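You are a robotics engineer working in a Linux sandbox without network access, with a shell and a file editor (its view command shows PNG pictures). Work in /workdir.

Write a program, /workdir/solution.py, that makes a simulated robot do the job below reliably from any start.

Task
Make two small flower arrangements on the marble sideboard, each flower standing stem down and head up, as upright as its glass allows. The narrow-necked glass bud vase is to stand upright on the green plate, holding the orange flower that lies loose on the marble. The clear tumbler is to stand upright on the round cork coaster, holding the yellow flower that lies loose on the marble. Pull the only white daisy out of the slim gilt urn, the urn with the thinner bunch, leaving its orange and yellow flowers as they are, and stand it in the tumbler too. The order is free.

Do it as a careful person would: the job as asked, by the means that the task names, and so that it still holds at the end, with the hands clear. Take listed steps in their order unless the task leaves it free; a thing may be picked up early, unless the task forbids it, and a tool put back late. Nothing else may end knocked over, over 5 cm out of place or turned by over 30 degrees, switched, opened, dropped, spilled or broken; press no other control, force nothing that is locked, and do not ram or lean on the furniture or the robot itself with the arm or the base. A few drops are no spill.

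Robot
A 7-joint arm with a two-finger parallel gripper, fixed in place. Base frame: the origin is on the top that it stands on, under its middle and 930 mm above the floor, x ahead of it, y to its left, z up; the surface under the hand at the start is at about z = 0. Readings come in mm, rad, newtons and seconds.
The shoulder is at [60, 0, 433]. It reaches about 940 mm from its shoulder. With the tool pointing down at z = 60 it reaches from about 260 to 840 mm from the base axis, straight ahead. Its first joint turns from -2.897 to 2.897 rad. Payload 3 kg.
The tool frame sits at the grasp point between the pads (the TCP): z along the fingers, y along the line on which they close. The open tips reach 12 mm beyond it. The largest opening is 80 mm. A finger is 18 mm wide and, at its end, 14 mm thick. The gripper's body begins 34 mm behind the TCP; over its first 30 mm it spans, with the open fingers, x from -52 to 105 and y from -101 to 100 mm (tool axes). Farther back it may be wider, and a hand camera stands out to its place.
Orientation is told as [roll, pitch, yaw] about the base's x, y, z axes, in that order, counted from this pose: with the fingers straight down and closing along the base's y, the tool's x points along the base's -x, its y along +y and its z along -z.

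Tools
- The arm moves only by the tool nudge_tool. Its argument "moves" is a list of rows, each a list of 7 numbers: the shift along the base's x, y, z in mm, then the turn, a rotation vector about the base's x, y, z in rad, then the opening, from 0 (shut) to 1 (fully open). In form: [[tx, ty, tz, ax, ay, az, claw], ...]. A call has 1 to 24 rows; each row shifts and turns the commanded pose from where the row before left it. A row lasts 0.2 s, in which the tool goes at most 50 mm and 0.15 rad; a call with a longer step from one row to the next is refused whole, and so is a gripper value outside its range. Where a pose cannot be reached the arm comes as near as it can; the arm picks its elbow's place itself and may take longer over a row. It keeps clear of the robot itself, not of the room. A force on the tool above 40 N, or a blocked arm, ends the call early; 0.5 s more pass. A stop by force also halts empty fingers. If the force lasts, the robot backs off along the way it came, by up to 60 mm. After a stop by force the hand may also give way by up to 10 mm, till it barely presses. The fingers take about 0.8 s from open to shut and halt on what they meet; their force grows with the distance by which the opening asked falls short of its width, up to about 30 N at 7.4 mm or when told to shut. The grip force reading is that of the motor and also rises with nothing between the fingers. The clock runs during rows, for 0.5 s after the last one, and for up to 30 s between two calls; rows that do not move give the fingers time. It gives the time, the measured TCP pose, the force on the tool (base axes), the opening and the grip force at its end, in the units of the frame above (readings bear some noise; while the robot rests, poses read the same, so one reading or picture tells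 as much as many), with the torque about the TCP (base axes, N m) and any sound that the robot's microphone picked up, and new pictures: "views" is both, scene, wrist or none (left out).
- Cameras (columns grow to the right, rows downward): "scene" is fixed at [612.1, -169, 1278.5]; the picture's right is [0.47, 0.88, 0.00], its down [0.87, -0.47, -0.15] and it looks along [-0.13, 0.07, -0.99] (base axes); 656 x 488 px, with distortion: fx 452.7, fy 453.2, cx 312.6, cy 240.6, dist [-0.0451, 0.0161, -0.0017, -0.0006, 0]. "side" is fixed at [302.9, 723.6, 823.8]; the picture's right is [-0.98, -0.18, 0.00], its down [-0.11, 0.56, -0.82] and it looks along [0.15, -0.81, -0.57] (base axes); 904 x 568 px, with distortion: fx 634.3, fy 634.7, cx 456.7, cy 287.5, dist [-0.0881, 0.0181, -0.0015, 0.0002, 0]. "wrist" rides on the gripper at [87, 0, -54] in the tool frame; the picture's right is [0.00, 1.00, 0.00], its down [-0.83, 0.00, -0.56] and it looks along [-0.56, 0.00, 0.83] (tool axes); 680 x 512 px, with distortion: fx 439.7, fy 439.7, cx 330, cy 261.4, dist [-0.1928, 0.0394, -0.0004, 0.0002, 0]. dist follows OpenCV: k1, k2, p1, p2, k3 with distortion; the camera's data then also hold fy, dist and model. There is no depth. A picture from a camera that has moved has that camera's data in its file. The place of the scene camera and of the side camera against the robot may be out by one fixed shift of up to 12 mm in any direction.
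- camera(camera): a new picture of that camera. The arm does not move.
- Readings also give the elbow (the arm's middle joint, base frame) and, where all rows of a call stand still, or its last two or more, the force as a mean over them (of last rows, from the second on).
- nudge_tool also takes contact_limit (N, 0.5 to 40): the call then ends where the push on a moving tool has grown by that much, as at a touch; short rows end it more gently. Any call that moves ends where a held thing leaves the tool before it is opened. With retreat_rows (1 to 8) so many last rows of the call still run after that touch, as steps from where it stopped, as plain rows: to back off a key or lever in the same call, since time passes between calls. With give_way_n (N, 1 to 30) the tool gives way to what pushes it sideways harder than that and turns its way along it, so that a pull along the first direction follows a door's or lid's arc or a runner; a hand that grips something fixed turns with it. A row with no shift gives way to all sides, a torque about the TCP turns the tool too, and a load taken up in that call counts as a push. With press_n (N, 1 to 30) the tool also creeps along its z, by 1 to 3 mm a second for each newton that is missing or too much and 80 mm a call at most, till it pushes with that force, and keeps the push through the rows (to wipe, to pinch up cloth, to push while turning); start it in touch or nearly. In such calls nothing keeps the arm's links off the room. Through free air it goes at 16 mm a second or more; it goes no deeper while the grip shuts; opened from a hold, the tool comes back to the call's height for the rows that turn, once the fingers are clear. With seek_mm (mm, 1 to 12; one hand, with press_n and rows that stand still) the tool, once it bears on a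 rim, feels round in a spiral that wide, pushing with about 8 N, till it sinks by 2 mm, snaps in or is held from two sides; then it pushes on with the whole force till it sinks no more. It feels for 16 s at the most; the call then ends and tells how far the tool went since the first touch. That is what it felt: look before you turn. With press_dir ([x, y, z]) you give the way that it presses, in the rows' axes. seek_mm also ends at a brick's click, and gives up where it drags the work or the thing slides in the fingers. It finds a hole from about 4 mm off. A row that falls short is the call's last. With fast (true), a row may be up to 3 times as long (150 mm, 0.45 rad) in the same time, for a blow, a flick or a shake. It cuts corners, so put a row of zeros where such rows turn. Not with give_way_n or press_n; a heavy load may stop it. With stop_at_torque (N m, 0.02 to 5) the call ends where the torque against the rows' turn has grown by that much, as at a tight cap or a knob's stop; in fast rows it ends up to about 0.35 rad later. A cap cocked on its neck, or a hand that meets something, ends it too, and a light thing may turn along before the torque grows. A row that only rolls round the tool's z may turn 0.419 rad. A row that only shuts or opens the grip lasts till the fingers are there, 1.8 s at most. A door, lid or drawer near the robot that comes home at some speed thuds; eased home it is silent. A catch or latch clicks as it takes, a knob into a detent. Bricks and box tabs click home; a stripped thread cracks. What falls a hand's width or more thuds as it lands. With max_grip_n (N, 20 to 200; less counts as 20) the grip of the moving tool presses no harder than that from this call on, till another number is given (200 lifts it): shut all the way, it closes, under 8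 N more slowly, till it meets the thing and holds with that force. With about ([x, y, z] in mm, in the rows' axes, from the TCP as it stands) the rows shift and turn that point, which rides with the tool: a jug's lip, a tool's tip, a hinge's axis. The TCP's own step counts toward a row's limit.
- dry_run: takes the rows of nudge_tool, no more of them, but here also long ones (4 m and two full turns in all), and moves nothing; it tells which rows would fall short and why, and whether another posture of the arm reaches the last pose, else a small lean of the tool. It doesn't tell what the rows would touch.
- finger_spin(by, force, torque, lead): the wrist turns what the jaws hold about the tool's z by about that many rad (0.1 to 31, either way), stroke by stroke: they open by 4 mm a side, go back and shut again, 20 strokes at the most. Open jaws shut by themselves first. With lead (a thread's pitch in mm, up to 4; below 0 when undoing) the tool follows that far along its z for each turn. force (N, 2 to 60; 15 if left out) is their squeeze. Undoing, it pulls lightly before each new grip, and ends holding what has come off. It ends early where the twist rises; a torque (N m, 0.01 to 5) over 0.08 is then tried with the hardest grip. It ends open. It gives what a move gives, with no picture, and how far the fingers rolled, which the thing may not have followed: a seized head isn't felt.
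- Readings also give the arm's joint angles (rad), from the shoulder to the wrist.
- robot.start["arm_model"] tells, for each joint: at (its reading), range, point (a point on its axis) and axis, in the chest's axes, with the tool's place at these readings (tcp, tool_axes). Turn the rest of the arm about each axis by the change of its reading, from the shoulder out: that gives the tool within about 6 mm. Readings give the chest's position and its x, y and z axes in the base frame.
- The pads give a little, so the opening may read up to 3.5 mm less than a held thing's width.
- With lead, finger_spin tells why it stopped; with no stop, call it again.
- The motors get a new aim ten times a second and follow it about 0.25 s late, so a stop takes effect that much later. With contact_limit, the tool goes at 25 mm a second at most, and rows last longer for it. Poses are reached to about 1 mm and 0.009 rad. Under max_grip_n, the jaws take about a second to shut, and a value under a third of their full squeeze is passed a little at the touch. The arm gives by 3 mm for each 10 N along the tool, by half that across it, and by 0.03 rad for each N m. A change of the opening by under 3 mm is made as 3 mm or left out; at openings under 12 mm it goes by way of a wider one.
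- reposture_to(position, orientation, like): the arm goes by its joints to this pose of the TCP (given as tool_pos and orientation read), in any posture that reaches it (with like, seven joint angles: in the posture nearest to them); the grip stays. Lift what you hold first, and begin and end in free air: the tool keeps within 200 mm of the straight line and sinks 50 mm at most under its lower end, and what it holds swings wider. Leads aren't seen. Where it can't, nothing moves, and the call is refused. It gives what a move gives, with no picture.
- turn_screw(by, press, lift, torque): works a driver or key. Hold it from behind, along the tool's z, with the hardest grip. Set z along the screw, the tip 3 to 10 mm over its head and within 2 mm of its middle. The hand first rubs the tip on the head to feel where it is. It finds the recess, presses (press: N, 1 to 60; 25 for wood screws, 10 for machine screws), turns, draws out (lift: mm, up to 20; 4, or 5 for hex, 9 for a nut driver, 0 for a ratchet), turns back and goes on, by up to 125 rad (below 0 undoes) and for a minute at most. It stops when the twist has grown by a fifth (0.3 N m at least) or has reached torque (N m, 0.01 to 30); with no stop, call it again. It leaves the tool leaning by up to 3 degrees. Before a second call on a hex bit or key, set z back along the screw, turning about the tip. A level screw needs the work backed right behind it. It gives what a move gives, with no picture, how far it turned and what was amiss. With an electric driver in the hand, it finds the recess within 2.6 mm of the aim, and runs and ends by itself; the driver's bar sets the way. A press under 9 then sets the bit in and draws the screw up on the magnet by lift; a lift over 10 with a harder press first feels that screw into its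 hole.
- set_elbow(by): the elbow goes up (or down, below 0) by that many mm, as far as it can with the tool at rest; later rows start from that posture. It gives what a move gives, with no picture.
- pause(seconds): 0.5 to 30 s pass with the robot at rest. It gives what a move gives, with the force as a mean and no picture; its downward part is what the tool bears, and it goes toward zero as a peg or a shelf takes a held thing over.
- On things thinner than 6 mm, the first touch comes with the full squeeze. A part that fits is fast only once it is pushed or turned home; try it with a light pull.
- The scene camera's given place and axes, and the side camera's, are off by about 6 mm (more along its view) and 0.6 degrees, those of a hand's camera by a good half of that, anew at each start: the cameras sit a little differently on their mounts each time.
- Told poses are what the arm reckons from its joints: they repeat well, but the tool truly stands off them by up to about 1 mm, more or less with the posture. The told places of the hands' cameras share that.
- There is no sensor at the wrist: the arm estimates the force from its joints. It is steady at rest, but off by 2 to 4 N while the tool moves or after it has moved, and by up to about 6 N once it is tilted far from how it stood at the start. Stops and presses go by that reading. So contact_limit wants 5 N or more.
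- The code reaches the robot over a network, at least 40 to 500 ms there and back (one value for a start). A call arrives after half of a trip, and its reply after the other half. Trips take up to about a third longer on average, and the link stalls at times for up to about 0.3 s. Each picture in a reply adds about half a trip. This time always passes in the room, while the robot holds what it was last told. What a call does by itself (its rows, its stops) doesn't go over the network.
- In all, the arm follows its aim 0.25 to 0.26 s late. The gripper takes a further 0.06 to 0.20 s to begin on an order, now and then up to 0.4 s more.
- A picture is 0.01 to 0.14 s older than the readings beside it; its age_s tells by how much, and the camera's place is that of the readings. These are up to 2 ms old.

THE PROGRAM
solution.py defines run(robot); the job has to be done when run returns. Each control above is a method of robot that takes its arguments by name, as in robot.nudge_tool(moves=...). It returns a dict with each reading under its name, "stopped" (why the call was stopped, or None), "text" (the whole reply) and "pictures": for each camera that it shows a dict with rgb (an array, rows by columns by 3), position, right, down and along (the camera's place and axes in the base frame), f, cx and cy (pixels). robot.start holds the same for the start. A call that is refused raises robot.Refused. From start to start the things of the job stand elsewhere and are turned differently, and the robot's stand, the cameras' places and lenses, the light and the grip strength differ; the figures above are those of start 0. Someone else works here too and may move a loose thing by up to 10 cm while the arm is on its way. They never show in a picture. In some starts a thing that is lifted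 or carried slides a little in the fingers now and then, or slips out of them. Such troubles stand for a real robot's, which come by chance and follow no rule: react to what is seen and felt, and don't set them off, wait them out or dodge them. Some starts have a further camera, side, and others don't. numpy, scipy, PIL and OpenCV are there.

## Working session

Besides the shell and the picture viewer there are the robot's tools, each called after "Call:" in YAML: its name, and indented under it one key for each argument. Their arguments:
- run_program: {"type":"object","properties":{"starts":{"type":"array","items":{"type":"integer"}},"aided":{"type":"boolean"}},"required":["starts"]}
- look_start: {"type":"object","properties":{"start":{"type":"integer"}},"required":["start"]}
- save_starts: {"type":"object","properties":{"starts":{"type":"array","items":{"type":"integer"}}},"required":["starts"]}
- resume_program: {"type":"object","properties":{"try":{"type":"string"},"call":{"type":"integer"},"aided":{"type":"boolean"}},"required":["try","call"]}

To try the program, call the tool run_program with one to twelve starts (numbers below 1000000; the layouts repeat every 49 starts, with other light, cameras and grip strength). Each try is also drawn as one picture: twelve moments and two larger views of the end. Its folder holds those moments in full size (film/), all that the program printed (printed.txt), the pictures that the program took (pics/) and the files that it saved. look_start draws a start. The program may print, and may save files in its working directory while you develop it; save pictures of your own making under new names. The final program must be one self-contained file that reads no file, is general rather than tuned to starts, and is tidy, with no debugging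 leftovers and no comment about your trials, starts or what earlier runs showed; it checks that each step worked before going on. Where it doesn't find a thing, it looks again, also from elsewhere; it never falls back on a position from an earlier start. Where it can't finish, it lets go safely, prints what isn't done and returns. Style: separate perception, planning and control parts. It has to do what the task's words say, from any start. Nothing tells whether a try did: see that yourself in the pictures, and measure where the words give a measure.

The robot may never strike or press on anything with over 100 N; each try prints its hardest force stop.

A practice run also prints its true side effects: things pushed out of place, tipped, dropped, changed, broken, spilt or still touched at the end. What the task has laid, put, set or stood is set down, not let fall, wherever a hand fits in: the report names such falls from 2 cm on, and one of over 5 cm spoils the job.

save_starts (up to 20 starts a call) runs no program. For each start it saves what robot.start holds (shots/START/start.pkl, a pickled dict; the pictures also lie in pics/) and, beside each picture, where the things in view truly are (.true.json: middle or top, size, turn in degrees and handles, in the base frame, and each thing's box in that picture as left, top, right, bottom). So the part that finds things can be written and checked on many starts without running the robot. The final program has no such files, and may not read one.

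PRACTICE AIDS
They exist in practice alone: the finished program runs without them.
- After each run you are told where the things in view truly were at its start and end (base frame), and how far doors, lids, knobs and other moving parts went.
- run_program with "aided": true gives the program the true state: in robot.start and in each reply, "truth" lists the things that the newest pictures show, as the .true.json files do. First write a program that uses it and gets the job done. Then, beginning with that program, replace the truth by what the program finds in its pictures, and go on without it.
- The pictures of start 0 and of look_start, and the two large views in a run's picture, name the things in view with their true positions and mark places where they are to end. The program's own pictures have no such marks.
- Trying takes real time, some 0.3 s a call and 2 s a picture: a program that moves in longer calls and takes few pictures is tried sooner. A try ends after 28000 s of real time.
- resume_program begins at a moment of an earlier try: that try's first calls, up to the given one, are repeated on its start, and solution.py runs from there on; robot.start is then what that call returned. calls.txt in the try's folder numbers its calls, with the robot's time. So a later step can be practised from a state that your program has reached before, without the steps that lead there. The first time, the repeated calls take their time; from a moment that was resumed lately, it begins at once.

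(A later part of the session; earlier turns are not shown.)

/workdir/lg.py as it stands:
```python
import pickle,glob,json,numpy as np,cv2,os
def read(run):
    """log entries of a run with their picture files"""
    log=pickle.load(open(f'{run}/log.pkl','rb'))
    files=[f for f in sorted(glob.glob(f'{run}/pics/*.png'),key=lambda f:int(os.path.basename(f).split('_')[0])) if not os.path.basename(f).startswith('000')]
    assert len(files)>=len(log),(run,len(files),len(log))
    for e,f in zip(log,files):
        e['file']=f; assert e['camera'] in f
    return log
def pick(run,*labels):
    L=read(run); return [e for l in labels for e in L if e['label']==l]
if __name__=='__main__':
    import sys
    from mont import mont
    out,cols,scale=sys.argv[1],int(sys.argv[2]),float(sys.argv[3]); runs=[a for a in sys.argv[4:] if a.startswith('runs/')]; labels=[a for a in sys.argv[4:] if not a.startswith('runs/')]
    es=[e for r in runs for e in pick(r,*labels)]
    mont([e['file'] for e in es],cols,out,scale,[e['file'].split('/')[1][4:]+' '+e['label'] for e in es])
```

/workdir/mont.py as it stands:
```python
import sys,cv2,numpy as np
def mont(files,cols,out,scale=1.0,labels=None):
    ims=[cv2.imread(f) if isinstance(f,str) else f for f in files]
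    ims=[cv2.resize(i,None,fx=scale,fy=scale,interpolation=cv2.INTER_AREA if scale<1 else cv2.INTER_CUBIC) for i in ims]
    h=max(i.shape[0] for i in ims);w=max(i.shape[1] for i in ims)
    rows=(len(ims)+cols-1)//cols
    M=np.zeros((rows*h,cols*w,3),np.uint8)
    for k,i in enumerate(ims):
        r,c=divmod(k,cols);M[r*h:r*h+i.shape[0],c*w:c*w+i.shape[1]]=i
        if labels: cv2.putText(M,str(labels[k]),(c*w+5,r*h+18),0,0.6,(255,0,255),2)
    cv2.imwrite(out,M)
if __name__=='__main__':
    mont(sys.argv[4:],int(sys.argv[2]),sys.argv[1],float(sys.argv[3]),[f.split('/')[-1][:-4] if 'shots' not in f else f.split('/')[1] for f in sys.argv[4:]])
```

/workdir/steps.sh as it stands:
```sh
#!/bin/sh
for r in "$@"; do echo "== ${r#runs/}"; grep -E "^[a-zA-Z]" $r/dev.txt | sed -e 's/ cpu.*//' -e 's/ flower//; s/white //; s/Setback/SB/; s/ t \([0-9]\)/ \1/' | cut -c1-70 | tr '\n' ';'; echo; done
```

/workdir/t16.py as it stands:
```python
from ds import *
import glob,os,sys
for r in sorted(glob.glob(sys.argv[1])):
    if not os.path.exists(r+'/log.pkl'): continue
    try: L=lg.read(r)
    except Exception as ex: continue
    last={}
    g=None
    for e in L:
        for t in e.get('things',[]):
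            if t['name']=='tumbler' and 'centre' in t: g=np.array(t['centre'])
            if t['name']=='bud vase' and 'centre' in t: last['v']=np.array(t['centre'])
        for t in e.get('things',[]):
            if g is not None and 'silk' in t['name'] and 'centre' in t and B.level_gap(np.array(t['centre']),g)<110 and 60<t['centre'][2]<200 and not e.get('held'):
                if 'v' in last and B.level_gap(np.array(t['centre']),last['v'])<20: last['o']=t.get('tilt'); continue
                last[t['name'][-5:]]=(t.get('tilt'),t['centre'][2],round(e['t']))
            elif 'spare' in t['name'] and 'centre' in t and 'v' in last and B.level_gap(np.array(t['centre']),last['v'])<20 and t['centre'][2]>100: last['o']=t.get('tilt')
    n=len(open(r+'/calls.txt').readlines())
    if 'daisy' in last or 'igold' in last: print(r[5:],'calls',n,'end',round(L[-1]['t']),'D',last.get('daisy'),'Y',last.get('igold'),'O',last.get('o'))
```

Call:
run_program:
  starts: [1,2,3,5,6,8,9,11,12,13,15,16]
  aided: true

```text
start 1: the program ran to its end; ended at 371 s after 208 calls; force stops 0; side effects: none; picture: runs/035_start1/film.png
truly, at the start (base frame, mm): spare silk marigold middle [480.0, -16.0, 13.0], turned 180.0 degrees; bud vase top [487.0, -188.0, 12.0], turned 88.0 degrees; bud vase middle [487.0, -188.0, 75.0], turned 88.0 degrees; side plate top [712.0, -17.0, 6.0], turned 103.0 degrees; tumbler middle [902.0, -102.0, 46.0], turned -102.0 degrees; coaster top [691.0, -234.0, 6.0], turned 20.0 degrees; silk daisy middle [238.0, -235.0, 319.0], turned -180.0 degrees; tumbler top [902.0, -102.0, 12.0], turned -102.0 degrees; spare silk marigold middle [360.0, -16.0, 13.0], turned 180.0 degrees; silk marigold middle [323.0, -192.0, 289.0],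 turned -180.0 degrees; silk marigold middle [250.0, -178.0, 278.0], turned 180.0 degrees; silk marigold middle [343.0, -226.0, 288.0], turned 180.0 degrees; silk marigold middle [276.0, -180.0, 251.0], turned 180.0 degrees; silk marigold middle [350.0, -216.0, 251.0], turned 180.0 degrees; silk marigold middle [223.0, -184.0, 252.0], turned 179.0 degrees; silk marigold middle [353.0, -293.0, 282.0], turned -180.0 degrees
truly, at the end (base frame, mm): spare silk marigold middle [711.0, -20.0, 133.0], turned 29.0 degrees; bud vase top [711.0, -17.0, 18.0], turned 112.0 degrees; bud vase middle [711.0, -17.0, 81.0], turned 112.0 degrees; side plate top [712.0, -17.0, 6.0], turned 103.0 degrees; tumbler middle [690.0, -231.0, 52.0], turned -74.0 degrees; coaster top [690.0, -233.0, 6.0], turned 20.0 degrees; silk daisy middle [637.0, -286.0, 104.0], turned -89.0 degrees; tumbler top [690.0, -231.0, 18.0], turned -74.0 degrees; spare silk marigold middle [666.0, -204.0, 132.0], turned 48.0 degrees; silk marigold middle [323.0, -192.0, 289.0], turned -180.0 degrees; silk marigold middle [250.0, -178.0, 278.0], turned 180.0 degrees; silk marigold middle [343.0, -226.0, 288.0], turned 180.0 degrees; silk marigold middle [195.0, -233.0, 287.0], turned -180.0 degrees; silk marigold middle [276.0, -180.0, 251.0], turned 180.0 degrees; silk marigold middle [353.0, -293.0, 282.0], turned -180.0 degrees
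truly, parts that move: silver drawer slides from 0 (shut) to 400 (open) mm: 0 at the start, 0 to 0 on the way, 0 at the end; drawer key turns from 0 (shut) to 90 (open) degrees: -0 at the start, -0 to -0 on the way, -0 at the end; silver drawer ring turns from 0 (shut) to 120 (open) degrees: 0 at the start, 0 to 0 on the way, 0 at the end

start 2: the program ran to its end; ended at 411 s after 195 calls; force stops 0; side effects: none; picture: runs/035_start2/film.png
truly, at the start (base frame, mm): spare silk marigold middle [364.0, -315.0, 13.0], turned 135.0 degrees; bud vase top [245.0, -445.0, 12.0], turned 155.0 degrees; bud vase middle [245.0, -445.0, 75.0], turned 155.0 degrees; side plate top [588.0, -462.0, 6.0], turned 44.0 degrees; tumbler middle [509.0, -668.0, 46.0], turned -55.0 degrees; coaster top [366.0, -622.0, 6.0], turned 179.0 degrees; silk daisy middle [38.0, -299.0, 319.0], turned 135.0 degrees; tumbler top [509.0, -668.0, 12.0], turned -55.0 degrees; spare silk marigold middle [279.0, -230.0, 13.0], turned 135.0 degrees
truly, at the end (base frame, mm): spare silk marigold middle [588.0, -465.0, 133.0], turned -3.0 degrees; bud vase top [588.0, -462.0, 18.0], turned -155.0 degrees; bud vase middle [588.0, -462.0, 81.0], turned -155.0 degrees; side plate top [588.0, -462.0, 6.0], turned 44.0 degrees; tumbler middle [362.0, -625.0, 52.0], turned -58.0 degrees; coaster top [366.0, -622.0, 6.0], turned 179.0 degrees; silk daisy middle [285.0, -626.0, 103.0], turned -133.0 degrees; tumbler top [362.0, -625.0, 18.0], turned -58.0 degrees; spare silk marigold middle [363.0, -590.0, 133.0], turned 1.0 degrees; silk marigold middle [128.0, -329.0, 289.0], turned 135.0 degrees; silk marigold middle [118.0, -367.0, 288.0], turned 135.0 degrees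; silk marigold middle [87.0, -268.0, 278.0], turned 135.0 degrees; silk marigold middle [9.0, -267.0, 287.0], turned 135.0 degrees; silk marigold middle [78.0, -421.0, 282.0], turned 135.0 degrees; silk marigold middle [104.0, -287.0, 251.0], turned 135.0 degrees; silk marigold middle [35.0, -434.0, 285.0], turned 135.0 degrees
truly, parts that move: drawer key turns from 0 (shut) to 90 (open) degrees: -0 at the start, -0 to -0 on the way, -0 at the end; silver drawer slides from 0 (shut) to 400 (open) mm: 0 at the start, 0 to 0 on the way, 0 at the end; silver drawer ring turns from 0 (shut) to 120 (open) degrees: 0 at the start, 0 to 0 on the way, 0 at the end; candle drawer ring turns from 0 (shut) to 120 (open) degrees: 0 at the start, 0 to 0 on the way, 0 at the end

start 3: the program ran to its end; ended at 404 s after 212 calls; force stops 0; side effects: none; picture: runs/035_start3/film.png
truly, at the start (base frame, mm): spare silk marigold middle [380.0, -16.0, 13.0], turned 180.0 degrees; bud vase middle [331.0, -206.0, 75.0], turned 82.0 degrees; side plate top [704.0, 35.0, 6.0], turned -15.0 degrees; tumbler middle [846.0, -238.0, 46.0], turned 128.0 degrees; coaster top [474.0, -234.0, 6.0], turned -150.0 degrees; silk daisy middle [138.0, -235.0, 319.0], turned -180.0 degrees; tumbler top [846.0, -238.0, 12.0], turned 128.0 degrees; spare silk marigold middle [260.0, -16.0, 13.0], turned 180.0 degrees; silk marigold middle [243.0, -226.0, 288.0], turned 180.0 degrees; silk marigold middle [223.0, -192.0, 289.0], turned -180.0 degrees; silk marigold middle [253.0, -293.0, 282.0], turned -180.0 degrees; silk marigold middle [250.0, -216.0, 251.0], turned 180.0 degrees; silk marigold middle [253.0, -261.0, 251.0], turned -180.0 degrees; silk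 marigold middle [150.0, -178.0, 278.0], turned 180.0 degrees; silk marigold middle [231.0, -332.0, 285.0], turned 180.0 degrees; silk marigold middle [176.0, -180.0, 251.0], turned 180.0 degrees
truly, at the end (base frame, mm): spare silk marigold middle [702.0, 38.0, 133.0], turned 60.0 degrees; bud vase top [703.0, 36.0, 18.0], turned 132.0 degrees; bud vase middle [703.0, 36.0, 81.0], turned 132.0 degrees; side plate top [704.0, 35.0, 6.0], turned -15.0 degrees; tumbler middle [475.0, -232.0, 52.0], turned 50.0 degrees; coaster top [474.0, -234.0, 6.0], turned -150.0 degrees; silk daisy middle [532.0, -283.0, 104.0], turned 3.0 degrees; tumbler top [475.0, -232.0, 18.0], turned 50.0 degrees; spare silk marigold middle [474.0, -196.0, 132.0], turned -10.0 degrees; silk marigold middle [223.0, -192.0, 289.0], turned -180.0 degrees; silk marigold middle [243.0, -226.0, 288.0], turned 180.0 degrees; silk marigold middle [150.0, -178.0, 278.0], turned 180.0 degrees; silk marigold middle [253.0, -293.0, 282.0], turned -180.0 degrees
truly, parts that move: drawer key turns from 0 (shut) to 90 (open) degrees: -0 at the start, -0 to -0 on the way, -0 at the end; silver drawer slides from 0 (shut) to 400 (open) mm: 0 at the start, 0 to 0 on the way, 0 at the end; silver drawer ring turns from 0 (shut) to 120 (open) degrees: 0 at the start, 0 to 0 on the way, 0 at the end

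start 5: the program ran to its end; ended at 527 s after 243 calls; force stops 0; side effects: none; picture: runs/035_start5/film.png
truly, at the start (base frame, mm): spare silk marigold middle [328.0, -351.0, 13.0], turned 135.0 degrees; bud vase top [182.0, -450.0, 12.0], turned 45.0 degrees; bud vase middle [182.0, -450.0, 75.0], turned 45.0 degrees; side plate top [508.0, -469.0, 6.0], turned -180.0 degrees; tumbler middle [473.0, -733.0, 46.0], turned -154.0 degrees; coaster top [281.0, -595.0, 6.0], turned 95.0 degrees; silk daisy middle [3.0, -335.0, 319.0], turned 135.0 degrees; tumbler top [473.0, -733.0, 12.0], turned -154.0 degrees; spare silk marigold middle [243.0, -266.0, 13.0], turned 135.0 degrees; silk marigold middle [83.0, -402.0, 288.0], turned 135.0 degrees; silk marigold middle [43.0, -456.0, 282.0], turned 135.0 degrees; silk marigold middle [92.0, -364.0, 289.0], turned 135.0 degrees; silk marigold middle [-1.0, -469.0, 285.0], turned 135.0 degrees; silk marigold middle [65.0, -434.0, 251.0], turned 135.0 degrees; silk marigold middle [95.0, -401.0, 251.0], turned 135.0 degrees; silk marigold middle [51.0, -303.0, 278.0], turned 135.0 degrees
truly, at the end (base frame, mm): spare silk marigold middle [507.0, -472.0, 133.0], turned -39.0 degrees; bud vase top [509.0, -470.0, 18.0], turned -5.0 degrees; bud vase middle [509.0, -470.0, 81.0], turned -5.0 degrees; side plate top [508.0, -469.0, 6.0], turned -180.0 degrees; tumbler middle [286.0, -596.0, 52.0], turned -178.0 degrees; coaster top [282.0, -596.0, 6.0], turned 95.0 degrees; silk daisy middle [250.0, -529.0, 104.0], turned 167.0 degrees; tumbler top [286.0, -596.0, 18.0], turned -178.0 degrees; spare silk marigold middle [320.0, -586.0, 133.0], turned -30.0 degrees; silk marigold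 middle [92.0, -364.0, 289.0], turned 135.0 degrees; silk marigold middle [51.0, -303.0, 278.0], turned 135.0 degrees; silk marigold middle [83.0, -402.0, 288.0], turned 135.0 degrees; silk marigold middle [-26.0, -303.0, 287.0], turned 135.0 degrees; silk marigold middle [69.0, -322.0, 251.0], turned 135.0 degrees; silk marigold middle [43.0, -456.0, 282.0], turned 135.0 degrees
truly, parts that move: drawer key turns from 0 (shut) to 90 (open) degrees: -0 at the start, -0 to -0 on the way, -0 at the end; silver drawer slides from 0 (shut) to 400 (open) mm: 0 at the start, 0 to 0 on the way, 0 at the end; silver drawer ring turns from 0 (shut) to 120 (open) degrees: 0 at the start, 0 to 0 on the way, 0 at the end

start 6: the program ran to its end; ended at 384 s after 198 calls; force stops 0; side effects: none; picture: runs/035_start6/film.png
truly, at the start (base frame, mm): spare silk marigold middle [480.0, 34.0, 13.0], turned 180.0 degrees; bud vase top [587.0, 76.0, 12.0], turned -27.0 degrees; bud vase middle [587.0, 76.0, 75.0], turned -27.0 degrees; side plate top [817.0, 95.0, 6.0], turned 100.0 degrees; tumbler middle [777.0, -186.0, 46.0], turned 105.0 degrees; coaster top [658.0, -102.0, 6.0], turned -99.0 degrees; silk daisy middle [238.0, -185.0, 319.0], turned -180.0 degrees; tumbler top [777.0, -186.0, 12.0], turned 105.0 degrees; spare silk marigold middle [360.0, 34.0, 13.0], turned 180.0 degrees; silk marigold middle [323.0, -142.0, 289.0], turned -180.0 degrees; silk marigold middle [343.0, -176.0, 288.0], turned 180.0 degrees; silk marigold middle [250.0, -128.0, 278.0], turned 180.0 degrees; silk marigold middle [353.0, -242.0, 282.0], turned -180.0 degrees; silk marigold middle [350.0, -166.0, 251.0], turned 180.0 degrees; silk marigold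 middle [276.0, -129.0, 251.0], turned -180.0 degrees; silk marigold middle [353.0, -211.0, 251.0], turned -180.0 degrees
truly, at the end (base frame, mm): spare silk marigold middle [820.0, 95.0, 133.0], turned 58.0 degrees; bud vase top [818.0, 96.0, 18.0], turned -27.0 degrees; bud vase middle [818.0, 96.0, 81.0], turned -27.0 degrees; side plate top [817.0, 95.0, 6.0], turned 100.0 degrees; tumbler middle [656.0, -100.0, 52.0], turned 108.0 degrees; coaster top [658.0, -102.0, 6.0], turned -99.0 degrees; silk daisy middle [633.0, -173.0, 104.0], turned -60.0 degrees; tumbler top [656.0, -100.0, 18.0], turned 108.0 degrees; spare silk marigold middle [631.0, -73.0, 132.0], turned 45.0 degrees; silk marigold middle [323.0, -142.0, 289.0], turned -180.0 degrees; silk marigold middle [343.0, -176.0, 288.0], turned 180.0 degrees; silk marigold middle [250.0, -128.0, 278.0], turned 180.0 degrees; silk marigold middle [196.0, -183.0, 287.0], turned -180.0 degrees; silk marigold middle [353.0, -242.0, 282.0], turned -180.0 degrees; silk marigold middle [276.0, -129.0, 251.0], turned -180.0 degrees; silk marigold middle [331.0, -282.0, 285.0], turned 180.0 degrees
truly, parts that move: drawer key turns from 0 (shut) to 90 (open) degrees: -0 at the start, -0 to -0 on the way, -0 at the end; silver drawer ring turns from 0 (shut) to 120 (open) degrees: 0 at the start, 0 to 0 on the way, 0 at the end; silver drawer slides from 0 (shut) to 400 (open) mm: 0 at the start, 0 to 0 on the way, 0 at the end

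start 8: the program ran to its end; ended at 481 s after 215 calls; force stops 0; side effects: none; picture: runs/035_start8/film.png
truly, at the start (base frame, mm): spare silk marigold middle [430.0, -16.0, 13.0], turned 180.0 degrees; bud vase top [472.0, -219.0, 12.0], turned -27.0 degrees; bud vase middle [472.0, -219.0, 75.0], turned -27.0 degrees; side plate top [792.0, 7.0, 6.0], turned 19.0 degrees; tumbler middle [891.0, -203.0, 46.0], turned -79.0 degrees; coaster top [697.0, -196.0, 6.0], turned 103.0 degrees; silk daisy middle [188.0, -235.0, 319.0], turned -180.0 degrees; spare silk marigold middle [310.0, -16.0, 13.0], turned 180.0 degrees; silk marigold middle [293.0, -226.0, 288.0], turned 180.0 degrees; silk marigold middle [303.0, -293.0, 282.0], turned -180.0 degrees; silk marigold middle [281.0, -332.0, 285.0], turned 180.0 degrees; silk marigold middle [273.0, -192.0, 289.0], turned -180.0 degrees; silk marigold middle [227.0, -357.0, 288.0], turned 180.0 degrees; silk marigold middle [303.0, -261.0, 251.0], turned -180.0 degrees; silk marigold middle [299.0, -319.0, 254.0], turned -180.0 degrees; silk marigold middle [168.0, -334.0, 283.0], turned -180.0 degrees
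truly, at the end (base frame, mm): spare silk marigold middle [790.0, 8.0, 133.0], turned 29.0 degrees; bud vase top [792.0, 7.0, 18.0], turned -106.0 degrees; bud vase middle [792.0, 7.0, 81.0], turned -106.0 degrees; side plate top [792.0, 7.0, 6.0], turned 19.0 degrees; tumbler middle [695.0, -192.0, 52.0], turned -76.0 degrees; coaster top [697.0, -196.0, 6.0], turned 103.0 degrees; silk daisy middle [628.0, -229.0, 103.0], turned -102.0 degrees; tumbler top [695.0, -192.0, 18.0], turned -76.0 degrees; spare silk marigold middle [676.0, -162.0, 132.0], turned 29.0 degrees; silk marigold middle [273.0, -192.0, 289.0], turned -180.0 degrees; silk marigold middle [293.0, -226.0, 288.0], turned 180.0 degrees; silk marigold middle [200.0, -178.0, 278.0], turned 180.0 degrees; silk marigold middle [303.0, -293.0, 282.0], turned -180.0 degrees
truly, parts that move: drawer key turns from 0 (shut) to 90 (open) degrees: -0 at the start, -0 to -0 on the way, -0 at the end; silver drawer slides from 0 (shut) to 400 (open) mm: 0 at the start, 0 to 0 on the way, 0 at the end; silver drawer ring turns from 0 (shut) to 120 (open) degrees: 0 at the start, 0 to 0 on the way, 0 at the end; candle drawer ring turns from 0 (shut) to 120 (open) degrees: 0 at the start, 0 to 0 on the way, 0 at the end

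start 9: the program ran to its end; ended at 416 s after 193 calls; force stops 0; side effects: none; picture: runs/035_start9/film.png
truly, at the start (base frame, mm): spare silk marigold middle [328.0, -351.0, 13.0], turned 135.0 degrees; bud vase top [149.0, -462.0, 12.0], turned 144.0 degrees; bud vase middle [149.0, -462.0, 75.0], turned 144.0 degrees; side plate top [523.0, -445.0, 6.0], turned -76.0 degrees; tumbler middle [598.0, -676.0, 46.0], turned 84.0 degrees; coaster top [361.0, -597.0, 6.0], turned -134.0 degrees; silk daisy middle [3.0, -335.0, 319.0], turned 135.0 degrees; tumbler top [598.0, -676.0, 12.0], turned 84.0 degrees; spare silk marigold middle [243.0, -266.0, 13.0], turned 135.0 degrees; silk marigold middle [92.0, -364.0, 289.0], turned 135.0 degrees; silk marigold middle [51.0, -303.0, 278.0], turned 135.0 degrees; silk marigold middle [83.0, -402.0, 288.0], turned 135.0 degrees; silk marigold middle [69.0, -322.0, 251.0], turned 135.0 degrees
truly, at the end (base frame, mm): spare silk marigold middle [525.0, -444.0, 133.0], turned -20.0 degrees; bud vase top [522.0, -444.0, 18.0], turned -165.0 degrees; bud vase middle [522.0, -444.0, 81.0], turned -165.0 degrees; side plate top [523.0, -445.0, 6.0], turned -76.0 degrees; tumbler middle [360.0, -595.0, 52.0], turned 107.0 degrees; coaster top [360.0, -597.0, 6.0], turned -134.0 degrees; silk daisy middle [285.0, -612.0, 104.0], turned -121.0 degrees; tumbler top [360.0, -595.0, 18.0], turned 107.0 degrees; spare silk marigold middle [359.0, -559.0, 132.0], turned 1.0 degrees; silk marigold middle [92.0, -364.0, 289.0], turned 135.0 degrees; silk marigold middle [51.0, -303.0, 278.0], turned 135.0 degrees; silk marigold middle [83.0, -402.0, 288.0], turned 135.0 degrees; silk marigold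 middle [-26.0, -303.0, 287.0], turned 135.0 degrees; silk marigold middle [69.0, -322.0, 251.0], turned 135.0 degrees; silk marigold middle [43.0, -456.0, 282.0], turned 135.0 degrees
truly, parts that move: crystal drop turns from -50 (shut) to 50 (open) degrees: 0 at the start, 0 to 0 on the way, 0 at the end; drawer key turns from 0 (shut) to 90 (open) degrees: -0 at the start, -0 to -0 on the way, -0 at the end; silver drawer slides from 0 (shut) to 400 (open) mm: 0 at the start, 0 to 0 on the way, 0 at the end; silver drawer ring turns from 0 (shut) to 120 (open) degrees: 0 at the start, 0 to 0 on the way, 0 at the end

start 11: the program ran to its end; ended at 369 s after 198 calls; force stops 0; side effects: none; picture: runs/035_start11/film.png
truly, at the start (base frame, mm): spare silk marigold middle [328.0, -351.0, 13.0], turned 135.0 degrees; bud vase top [221.0, -532.0, 12.0], turned 156.0 degrees; bud vase middle [221.0, -532.0, 75.0], turned 156.0 degrees; side plate top [472.0, -441.0, 6.0], turned -131.0 degrees; tumbler middle [624.0, -559.0, 46.0], turned -61.0 degrees; coaster top [322.0, -651.0, 6.0], turned -128.0 degrees; silk daisy middle [3.0, -335.0, 319.0], turned 135.0 degrees; tumbler top [624.0, -559.0, 12.0], turned -61.0 degrees; spare silk marigold middle [243.0, -266.0, 13.0], turned 135.0 degrees; silk marigold middle [92.0, -364.0, 289.0], turned 135.0 degrees; silk marigold middle [83.0, -402.0, 288.0], turned 135.0 degrees; silk marigold middle [51.0, -303.0, 278.0], turned 135.0 degrees; silk marigold middle [95.0, -401.0, 251.0], turned 135.0 degrees; silk marigold middle [69.0, -322.0, 251.0], turned 135.0 degrees; silk marigold middle [43.0, -456.0, 282.0], turned 135.0 degrees; silk marigold middle [65.0, -434.0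, 251.0], turned 135.0 degrees
truly, at the end (base frame, mm): spare silk marigold middle [475.0, -444.0, 133.0], turned -45.0 degrees; bud vase top [473.0, -442.0, 18.0], turned 157.0 degrees; bud vase middle [473.0, -442.0, 81.0], turned 157.0 degrees; side plate top [472.0, -441.0, 6.0], turned -131.0 degrees; tumbler middle [327.0, -648.0, 52.0], turned -62.0 degrees; coaster top [322.0, -651.0, 6.0], turned -128.0 degrees; silk daisy middle [253.0, -667.0, 103.0], turned -118.0 degrees; tumbler top [327.0, -648.0, 18.0], turned -62.0 degrees; spare silk marigold middle [326.0, -611.0, 132.0], turned 0.0 degrees; silk marigold middle [92.0, -364.0, 289.0], turned 135.0 degrees; silk marigold middle [51.0, -303.0, 278.0], turned 135.0 degrees; silk marigold middle [83.0, -402.0, 288.0], turned 135.0 degrees; silk marigold middle [-26.0, -303.0, 287.0], turned 135.0 degrees; silk marigold middle [69.0, -322.0, 251.0], turned 135.0 degrees; silk marigold middle [43.0, -456.0, 282.0], turned 135.0 degrees
truly, parts that move: drawer key turns from 0 (shut) to 90 (open) degrees: -0 at the start, -0 to -0 on the way, -0 at the end; silver drawer slides from 0 (shut) to 400 (open) mm: 0 at the start, 0 to 0 on the way, 0 at the end; silver drawer ring turns from 0 (shut) to 120 (open) degrees: 0 at the start, 0 to 0 on the way, 0 at the end

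start 12: the program ran to its end; ended at 431 s after 246 calls; force stops 0; side effects: none; picture: runs/035_start12/film.png
truly, at the start (base frame, mm): spare silk marigold middle [430.0, -16.0, 13.0], turned 180.0 degrees; bud vase top [467.0, -194.0, 12.0], turned 25.0 degrees; bud vase middle [467.0, -194.0, 75.0], turned 25.0 degrees; side plate top [787.0, 10.0, 6.0], turned -83.0 degrees; tumbler middle [810.0, -190.0, 46.0], turned -160.0 degrees; coaster top [600.0, -122.0, 6.0], turned 0.0 degrees; silk daisy middle [188.0, -235.0, 319.0], turned -180.0 degrees; tumbler top [810.0, -190.0, 12.0], turned -160.0 degrees; spare silk marigold middle [310.0, -16.0, 13.0], turned 180.0 degrees; silk marigold middle [273.0, -192.0, 289.0], turned -180.0 degrees; silk marigold middle [293.0, -226.0, 288.0], turned 180.0 degrees; silk marigold middle [200.0, -178.0, 278.0], turned 180.0 degrees
truly, at the end (base frame, mm): spare silk marigold middle [782.0, 10.0, 133.0], turned 37.0 degrees; bud vase top [781.0, 7.0, 18.0], turned 50.0 degrees; bud vase middle [781.0, 7.0, 81.0], turned 50.0 degrees; side plate top [787.0, 10.0, 6.0], turned -83.0 degrees; tumbler middle [601.0, -114.0, 52.0], turned -163.0 degrees; coaster top [600.0, -122.0, 6.0], turned 0.0 degrees; silk daisy middle [544.0, -167.0, 103.0], turned -90.0 degrees; tumbler top [601.0, -114.0, 18.0], turned -163.0 degrees; spare silk marigold middle [583.0, -82.0, 132.0], turned 29.0 degrees; silk marigold middle [273.0, -192.0, 289.0], turned -180.0 degrees; silk marigold middle [293.0, -226.0, 288.0], turned 180.0 degrees; silk marigold middle [200.0, -178.0, 278.0], turned 180.0 degrees; silk marigold middle [303.0, -293.0, 282.0], turned -180.0 degrees
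truly, parts that move: drawer key turns from 0 (shut) to 90 (open) degrees: -0 at the start, -0 to -0 on the way, -0 at the end; silver drawer slides from 0 (shut) to 400 (open) mm: 0 at the start, 0 to 0 on the way, 0 at the end; silver drawer ring turns from 0 (shut) to 120 (open) degrees: 0 at the start, 0 to 0 on the way, 0 at the end

start 13: the program ran to its end; ended at 361 s after 201 calls; force stops 0; side effects: none; picture: runs/035_start13/film.png
truly, at the start (base frame, mm): spare silk marigold middle [380.0, -16.0, 13.0], turned 180.0 degrees; bud vase top [359.0, -216.0, 12.0], turned -118.0 degrees; bud vase middle [359.0, -216.0, 75.0], turned -118.0 degrees; side plate top [620.0, 27.0, 6.0], turned -59.0 degrees; tumbler middle [810.0, -225.0, 46.0], turned -34.0 degrees; coaster top [597.0, -232.0, 6.0], turned 70.0 degrees; silk daisy middle [138.0, -235.0, 319.0], turned -180.0 degrees; tumbler top [810.0, -225.0, 12.0], turned -34.0 degrees; spare silk marigold middle [260.0, -16.0, 13.0], turned 180.0 degrees; silk marigold middle [231.0, -332.0, 285.0], turned 180.0 degrees; silk marigold middle [253.0, -293.0, 282.0], turned -180.0 degrees; silk marigold middle [243.0, -226.0, 288.0], turned 180.0 degrees; silk marigold middle [177.0, -357.0, 288.0], turned 180.0 degrees; silk marigold middle [223.0, -192.0, 289.0], turned -180.0 degrees; silk marigold middle [118.0, -334.0, 283.0], turned -180.0 degrees; silk marigold middle [92.0, -302.0, 281.0], turned 180.0 degrees
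truly, at the end (base frame, mm): spare silk marigold middle [623.0, 24.0, 133.0], turned 26.0 degrees; bud vase top [621.0, 26.0, 18.0], turned -160.0 degrees; bud vase middle [621.0, 26.0, 81.0], turned -160.0 degrees; side plate top [620.0, 27.0, 6.0], turned -59.0 degrees; tumbler middle [598.0, -230.0, 52.0], turned -36.0 degrees; coaster top [597.0, -232.0, 6.0], turned 70.0 degrees; silk daisy middle [530.0, -266.0, 104.0], turned -106.0 degrees; tumbler top [598.0, -230.0, 18.0], turned -36.0 degrees; spare silk marigold middle [581.0, -198.0, 132.0], turned 20.0 degrees; silk marigold middle [223.0, -192.0, 289.0], turned -180.0 degrees; silk marigold middle [243.0, -226.0, 288.0], turned 180.0 degrees; silk marigold middle [150.0, -178.0, 278.0], turned 180.0 degrees; silk marigold middle [253.0, -293.0, 282.0], turned -180.0 degrees
truly, parts that move: drawer key turns from 0 (shut) to 90 (open) degrees: -0 at the start, -0 to -0 on the way, -0 at the end; silver drawer slides from 0 (shut) to 400 (open) mm: 0 at the start, 0 to 0 on the way, 0 at the end; silver drawer ring turns from 0 (shut) to 120 (open) degrees: 0 at the start, 0 to 0 on the way, 0 at the end

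start 15: the program ran to its end; ended at 382 s after 198 calls; force stops 0; side effects: none; picture: runs/035_start15/film.png
truly, at the start (base frame, mm): spare silk marigold middle [328.0, -351.0, 13.0], turned 135.0 degrees; bud vase top [222.0, -528.0, 12.0], turned 132.0 degrees; bud vase middle [222.0, -528.0, 75.0], turned 132.0 degrees; side plate top [565.0, -523.0, 6.0], turned -48.0 degrees; tumbler middle [513.0, -740.0, 46.0], turned -60.0 degrees; coaster top [332.0, -629.0, 6.0], turned 135.0 degrees; silk daisy middle [3.0, -335.0, 319.0], turned 135.0 degrees; tumbler top [513.0, -740.0, 12.0], turned -60.0 degrees; spare silk marigold middle [243.0, -266.0, 13.0], turned 135.0 degrees; silk marigold middle [92.0, -364.0, 289.0], turned 135.0 degrees; silk marigold middle [83.0, -402.0, 288.0], turned 135.0 degrees; silk marigold middle [95.0, -401.0, 251.0], turned 135.0 degrees; silk marigold middle [51.0, -303.0, 278.0], turned 135.0 degrees; silk marigold middle [43.0, -456.0, 282.0], turned 135.0 degrees; silk marigold middle [69.0, -322.0, 251.0], turned 135.0 degrees; silk marigold middle [65.0, -434.0, 251.0], turned 135.0 degrees
truly, at the end (base frame, mm): spare silk marigold middle [563.0, -522.0, 133.0], turned -19.0 degrees; bud vase top [565.0, -523.0, 18.0], turned 107.0 degrees; bud vase middle [565.0, -523.0, 81.0], turned 107.0 degrees; side plate top [565.0, -523.0, 6.0], turned -48.0 degrees; tumbler middle [334.0, -626.0, 52.0], turned -84.0 degrees; coaster top [333.0, -629.0, 6.0], turned 135.0 degrees; silk daisy middle [260.0, -605.0, 104.0], turned -149.0 degrees; tumbler top [334.0, -626.0, 18.0], turned -84.0 degrees; spare silk marigold middle [350.0, -594.0, 132.0], turned -32.0 degrees; silk marigold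 middle [92.0, -364.0, 289.0], turned 135.0 degrees; silk marigold middle [51.0, -303.0, 278.0], turned 135.0 degrees; silk marigold middle [83.0, -402.0, 288.0], turned 135.0 degrees; silk marigold middle [-26.0, -303.0, 287.0], turned 135.0 degrees; silk marigold middle [69.0, -322.0, 251.0], turned 135.0 degrees; silk marigold middle [43.0, -456.0, 282.0], turned 135.0 degrees
truly, parts that move: crystal drop turns from -50 (shut) to 50 (open) degrees: 0 at the start, 0 to 0 on the way, 0 at the end; drawer key turns from 0 (shut) to 90 (open) degrees: -0 at the start, -0 to -0 on the way, -0 at the end; silver drawer slides from 0 (shut) to 400 (open) mm: 0 at the start, 0 to 0 on the way, 0 at the end; silver drawer ring turns from 0 (shut) to 120 (open) degrees: 0 at the start, 0 to 0 on the way, 0 at the end; candle drawer ring turns from 0 (shut) to 120 (open) degrees: 0 at the start, 0 to 0 on the way, 0 at the end

start 16: the program ran to its end; ended at 357 s after 210 calls; force stops 0; side effects: none; picture: runs/035_start16/film.png
truly, at the start (base frame, mm): spare silk marigold middle [328.0, -280.0, 13.0], turned 135.0 degrees; bud vase top [179.0, -436.0, 12.0], turned 159.0 degrees; bud vase middle [179.0, -436.0, 75.0], turned 159.0 degrees; side plate top [533.0, -444.0, 6.0], turned -128.0 degrees; tumbler middle [638.0, -635.0, 46.0], turned -29.0 degrees; coaster top [444.0, -677.0, 6.0], turned 145.0 degrees; silk daisy middle [3.0, -264.0, 319.0], turned 135.0 degrees; tumbler top [638.0, -635.0, 12.0], turned -29.0 degrees; spare silk marigold middle [243.0, -195.0, 13.0], turned 135.0 degrees; silk marigold middle [43.0, -386.0, 282.0], turned 135.0 degrees; silk marigold middle [83.0, -332.0, 288.0], turned 135.0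 degrees; silk marigold middle [-1.0, -398.0, 285.0], turned 135.0 degrees; silk marigold middle [-56.0, -378.0, 288.0], turned 135.0 degrees; silk marigold middle [92.0, -293.0, 289.0], turned 135.0 degrees; silk marigold middle [21.0, -402.0, 254.0], turned 135.0 degrees; silk marigold middle [65.0, -363.0, 251.0], turned 135.0 degrees
truly, at the end (base frame, mm): spare silk marigold middle [531.0, -445.0, 133.0], turned -15.0 degrees; bud vase top [534.0, -446.0, 18.0], turned 134.0 degrees; bud vase middle [534.0, -446.0, 81.0], turned 134.0 degrees; side plate top [533.0, -444.0, 6.0], turned -127.0 degrees; tumbler middle [445.0, -677.0, 52.0], turned -33.0 degrees; coaster top [444.0, -677.0, 6.0], turned 145.0 degrees; silk daisy middle [371.0, -699.0, 103.0], turned -117.0 degrees; tumbler top [445.0, -677.0, 18.0], turned -33.0 degrees; spare silk marigold middle [436.0, -642.0, 133.0], turned 18.0 degrees; silk marigold middle [92.0, -293.0, 289.0], turned 135.0 degrees; silk marigold middle [83.0, -332.0, 288.0], turned 135.0 degrees; silk marigold middle [51.0, -232.0, 278.0], turned 135.0 degrees; silk marigold middle [43.0, -386.0, 282.0], turned 135.0 degrees; silk marigold middle [-26.0, -232.0, 287.0], turned 135.0 degrees; silk marigold middle [-1.0, -398.0, 285.0], turned 135.0 degrees; silk marigold middle [69.0, -252.0, 251.0], turned 135.0 degrees
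truly, parts that move: drawer key turns from 0 (shut) to 90 (open) degrees: -0 at the start, -0 to -0 on the way, -0 at the end; silver drawer slides from 0 (shut) to 400 (open) mm: 0 at the start, 0 to 0 on the way, 0 at the end; silver drawer ring turns from 0 (shut) to 120 (open) degrees: 0 at the start, 0 to 0 on the way, 0 at the end
```

```bash
cd /workdir; python3 t16.py 'runs/035_*'; grep -H "Setback\|Not done\|Trace" runs/035_*/dev.txt | cut -c1-150; ./steps.sh runs/035_start5 runs/035_start12 runs/035_start8; grep -H CHANGED runs/035_*/dev.txt | cut -c6-120
```

```text
035_start1 calls 207 end 363 D (39, 104.0, 363) Y (3, 132.0, 363) O 2
035_start11 calls 198 end 363 D (40, 103.0, 363) Y (3, 132.0, 363) O 1
035_start12 calls 245 end 422 D (39, 103.0, 422) Y (3, 132.0, 422) O 2
035_start13 calls 199 end 354 D (39, 104.0, 354) Y (3, 132.0, 354) O 2
035_start15 calls 198 end 374 D (39, 104.0, 374) Y (3, 132.0, 374) O 2
035_start16 calls 210 end 352 D (40, 103.0, 352) Y (3, 133.0, 352) O 2
035_start2 calls 195 end 401 D (39, 103.0, 401) Y (3, 133.0, 401) O 1
035_start3 calls 211 end 389 D (39, 104.0, 389) Y (3, 132.0, 389) O 2
035_start5 calls 243 end 517 D (39, 104.0, 517) Y (3, 133.0, 517) O 2
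035_start6 calls 197 end 377 D (39, 104.0, 377) Y (3, 132.0, 377) O 3
035_start8 calls 214 end 469 D (40, 103.0, 469) Y (3, 132.0, 469) O 2
035_start9 calls 193 end 409 D (39, 104.0, 409) Y (3, 132.0, 409) O 2
runs/035_start12/dev.txt:Setback: the white daisy has slipped.
runs/035_start12/dev.txt:Setback: the white daisy has slipped.
runs/035_start12/dev.txt:Setback: the white daisy has slipped.
runs/035_start13/dev.txt:Setback: the tumbler has moved.
runs/035_start16/dev.txt:Setback: the tumbler has moved.
runs/035_start5/dev.txt:Setback: the white daisy has slipped.
runs/035_start5/dev.txt:Setback: the white daisy has slipped.
runs/035_start5/dev.txt:Setback: the white daisy has slipped.
runs/035_start8/dev.txt:Setback: the tumbler has moved.
== 035_start5
search  1;pick_glass bud vase 14;place_glass bud vase 52;pick_glass tumbler 68;place_glass tumbler 97;inspect tumbler 112;pick_flower daisy 126;insert_flower daisy 165;SB: the daisy has slipped.;insert_flower daisy 166;SB: the daisy has slipped.;insert_flower daisy 196;SB: the daisy has slipped.;lay_flower_down daisy 202;inspect tumbler 223;pick_flower daisy 235;insert_flower daisy 264;inspect tumbler 305;pick_flower yellow 319;insert_flower yellow 349;inspect tumbler 398;inspect bud vase 410;pick_flower orange 422;insert_flower orange 449;inspect bud vase 493;inspect tumbler 504;go_to_lookout  517;Both arrangements are made.;END 526.4;
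== 035_start12
search  1;pick_glass bud vase 14;place_glass bud vase 48;pick_glass tumbler 62;place_glass tumbler 81;inspect tumbler 93;pick_flower daisy 104;insert_flower daisy 137;SB: the daisy has slipped.;insert_flower daisy 146;SB: the daisy has slipped.;insert_flower daisy 147;SB: the daisy has slipped.;lay_flower_down daisy 148;inspect tumbler 162;pick_flower daisy 172;insert_flower daisy 192;inspect tumbler 224;pick_flower yellow 238;insert_flower yellow 261;inspect tumbler 306;inspect bud vase 318;pick_flower orange 331;insert_flower orange 355;inspect bud vase 399;inspect tumbler 408;go_to_lookout  422;Both arrangements are made.;END 430.8;
== 035_start8
search  1;pick_glass bud vase 16;place_glass bud vase 57;pick_glass tumbler 74;SB: the tumbler has moved.;pick_glass tumbler 98;place_glass tumbler 133;inspect tumbler 147;pick_flower daisy 160;insert_flower daisy 203;inspect tumbler 240;pick_flower yellow 251;insert_flower yellow 283;inspect tumbler 338;inspect bud vase 349;pick_flower orange 362;insert_flower orange 391;inspect bud vase 443;inspect tumbler 457;go_to_lookout  469;Both arrangements are made.;END 480.4;
035_start11/dev.txt:      CHANGED tumbler [ 326. -649.   82.] -> [ 329. -649.   52.] 0
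035_start12/dev.txt:      CHANGED bud vase [783.   9. 117.] -> [781.   7.  81.] 0
035_start12/dev.txt:      CHANGED tumbler [ 601. -121.   88.] -> [ 603. -119.   52.] 0
035_start12/dev.txt:      CHANGED tumbler [ 603. -119.   52.] -> [ 601. -114.   52.] 0
035_start13/dev.txt:      CHANGED tumbler [ 810. -225.   46.] -> [ 781. -138.   46.] 0
035_start15/dev.txt:      CHANGED tumbler [ 332. -629.   52.] -> [ 334. -626.   52.] 0
035_start16/dev.txt:      CHANGED tumbler [ 638. -635.   46.] -> [ 668. -593.   46.] 0
035_start16/dev.txt:      CHANGED tumbler [ 445. -680.   52.] -> [ 445. -677.   52.] 0
035_start5/dev.txt:      CHANGED tumbler [ 283. -597.   52.] -> [ 286. -596.   52.] 0
035_start8/dev.txt:      CHANGED tumbler [ 891. -203.   46.] -> [ 843. -171.   46.] 0
035_start8/dev.txt:      CHANGED tumbler [ 696. -196.   52.] -> [ 695. -192.   52.] 0
```

```bash
cd /workdir && for r in 5 12; do grep -A24 -m1 "^insert_flower white" runs/035_start$r/dev.txt | cut -c1-130; done; python3 - <<'E'
from mont import mont
import lg,numpy as np
es=[]
for r in (5,12):
    L=lg.read(f'runs/035_start{r}')
    es+=[e for e in L if e['held']=='white daisy' and 'look' not in e['label']][:5]
mont([e['file'] for e in es],5,'/tmp/a.png',0.48,[e['label'] for e in es])
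E
```

```text
insert_flower white daisy t 165 cpu 10 mount [ 0.8 -1.1  1.9  0.1  0.2  0. ]
   [23 follow_flower<approach_glass] t 166 open 1.9
      track [0. 0. 0. 0. 0.] 0.06 tilt 0.8 true tilt 2 off [ -3.1 -27.3 -19.8]
Setback: the white daisy has slipped.
insert_flower white daisy t 166 cpu 10 mount [ 0.8 -1.1  1.9  0.1  0.2  0. ]
   [24 follow_flower<approach_glass] t 167 open 1.9
      track [0. 0. 0. 0. 0.] 0.07 tilt 0.8 true tilt 2 off [ -3.1 -27.3 -19.8]
   [25 look<locate] t 174 open 1.9
      spot tumbler True [ 282.2 -595.2    6. ] err [0.2 0.8]
   [26 follow_flower<approach_glass] t 175 open 1.9
      track [0. 0. 0. 0. 0.] 0.07 tilt 54.0 true tilt 55 off [ 10.8 -30.4   9.2]
   [27 follow_flower<approach_glass] t 185 open 1.9
      track [0. 0. 0. 0. 0.] 0.07 tilt 38.8 true tilt 39 off [33.2  5.7  0.1]
   [28 follow_flower<steer] t 191 open 1.9
      track [0. 0. 0. 0. 0.] 0.05 tilt 39.1 true tilt 40 off [33.8  6.1  0.7]
Setback: the white daisy has slipped.
insert_flower white daisy t 196 cpu 12 mount [ 0.9 -1.1  2.2  0.1  0.2  0. ]
   [29 follow_flower<approach_glass] t 197 open 1.9
      track [0. 0. 0. 0. 0.] 0.07 tilt 39.1 true tilt 40 off [34.   5.8  0.8]
   [30 look<locate] t 201 open 1.9
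      spot tumbler True [ 281.7 -595.2    6. ] err [-0.3  0.8]
   [31 follow_flower<approach_glass] t 202 open 1.9
      track [0. 0. 0. 0. 0.] 0.05 tilt 54.2 true tilt 55 off [32.6 -6.   9.2]
Setback: the white daisy has slipped.
lay_flower_down white daisy t 202 cpu 13 mount [ 0.9 -1.1  2.2  0.1  0.2  0. ]
insert_flower white daisy t 137 cpu 10 mount [-1.5  0.5  0.7 -0.3 -0.1 -0. ]
   [23 follow_flower<approach_glass] t 138 open 2.9
      track [-3.9 -0.2 -6.5 -0.4 -1.4] 0.09 tilt 6.9 true tilt 9 off [ 18.9 -32.3 -16.9]
   [24 look<locate] t 145 open 1.4
      spot tumbler True [ 601.8 -120.3    6. ] err [-1.2 -1.3]
   [25 follow_flower<approach_glass] t 146 open 1.4
      track [ -5.2  -0.1 -14.5  -0.5   6.9] 0.04 tilt 68.6 true tilt 67 off [  4.7 -37.7  22.2]
Setback: the white daisy has slipped.
insert_flower white daisy t 146 cpu 11 mount [-1.5  0.5  0.9 -0.3 -0.1  0. ]
   [26 follow_flower<approach_glass] t 147 open 1.4
      track [ -5.2  -0.1 -14.5  -0.5   6.9] 0.03 tilt 68.6 true tilt 67 off [  4.7 -37.7  22.2]
Setback: the white daisy has slipped.
insert_flower white daisy t 147 cpu 11 mount [-1.5  0.5  0.9 -0.3 -0.1  0. ]
   [27 follow_flower<approach_glass] t 148 open 1.4
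      track [ -5.2  -0.1 -14.5  -0.5   6.9] 0.04 tilt 68.6 true tilt 67 off [  4.7 -37.7  22.2]
Setback: the white daisy has slipped.
lay_flower_down white daisy t 148 cpu 11 mount [-1.5  0.5  0.9 -0.3 -0.1  0. ]
      touch True short 10.4 stopped in row 4: the force on the tool changed by as much as was asked; the commanded pose now lies o
inspect tumbler t 162 cpu 11 mount [-1.5  0.5  0.9 -0.3 -0.1  0. ]
   [28 look<locate] t 165 open 32.4
      spot tumbler True [ 601.5 -120.3    6. ] err [-1.5 -1.3]
   [29 look<locate] t 172 open 32.4
      spot tumbler True [ 602.  -120.2    6. ] err [-1.  -1.2]
      spot cork coaster True [ 598.5 -123.2    0. ] err [-1.5 -1.2]
      spot cork coaster True [ 598.7 -122.4    0. ] err [-1.3 -0.4]
```

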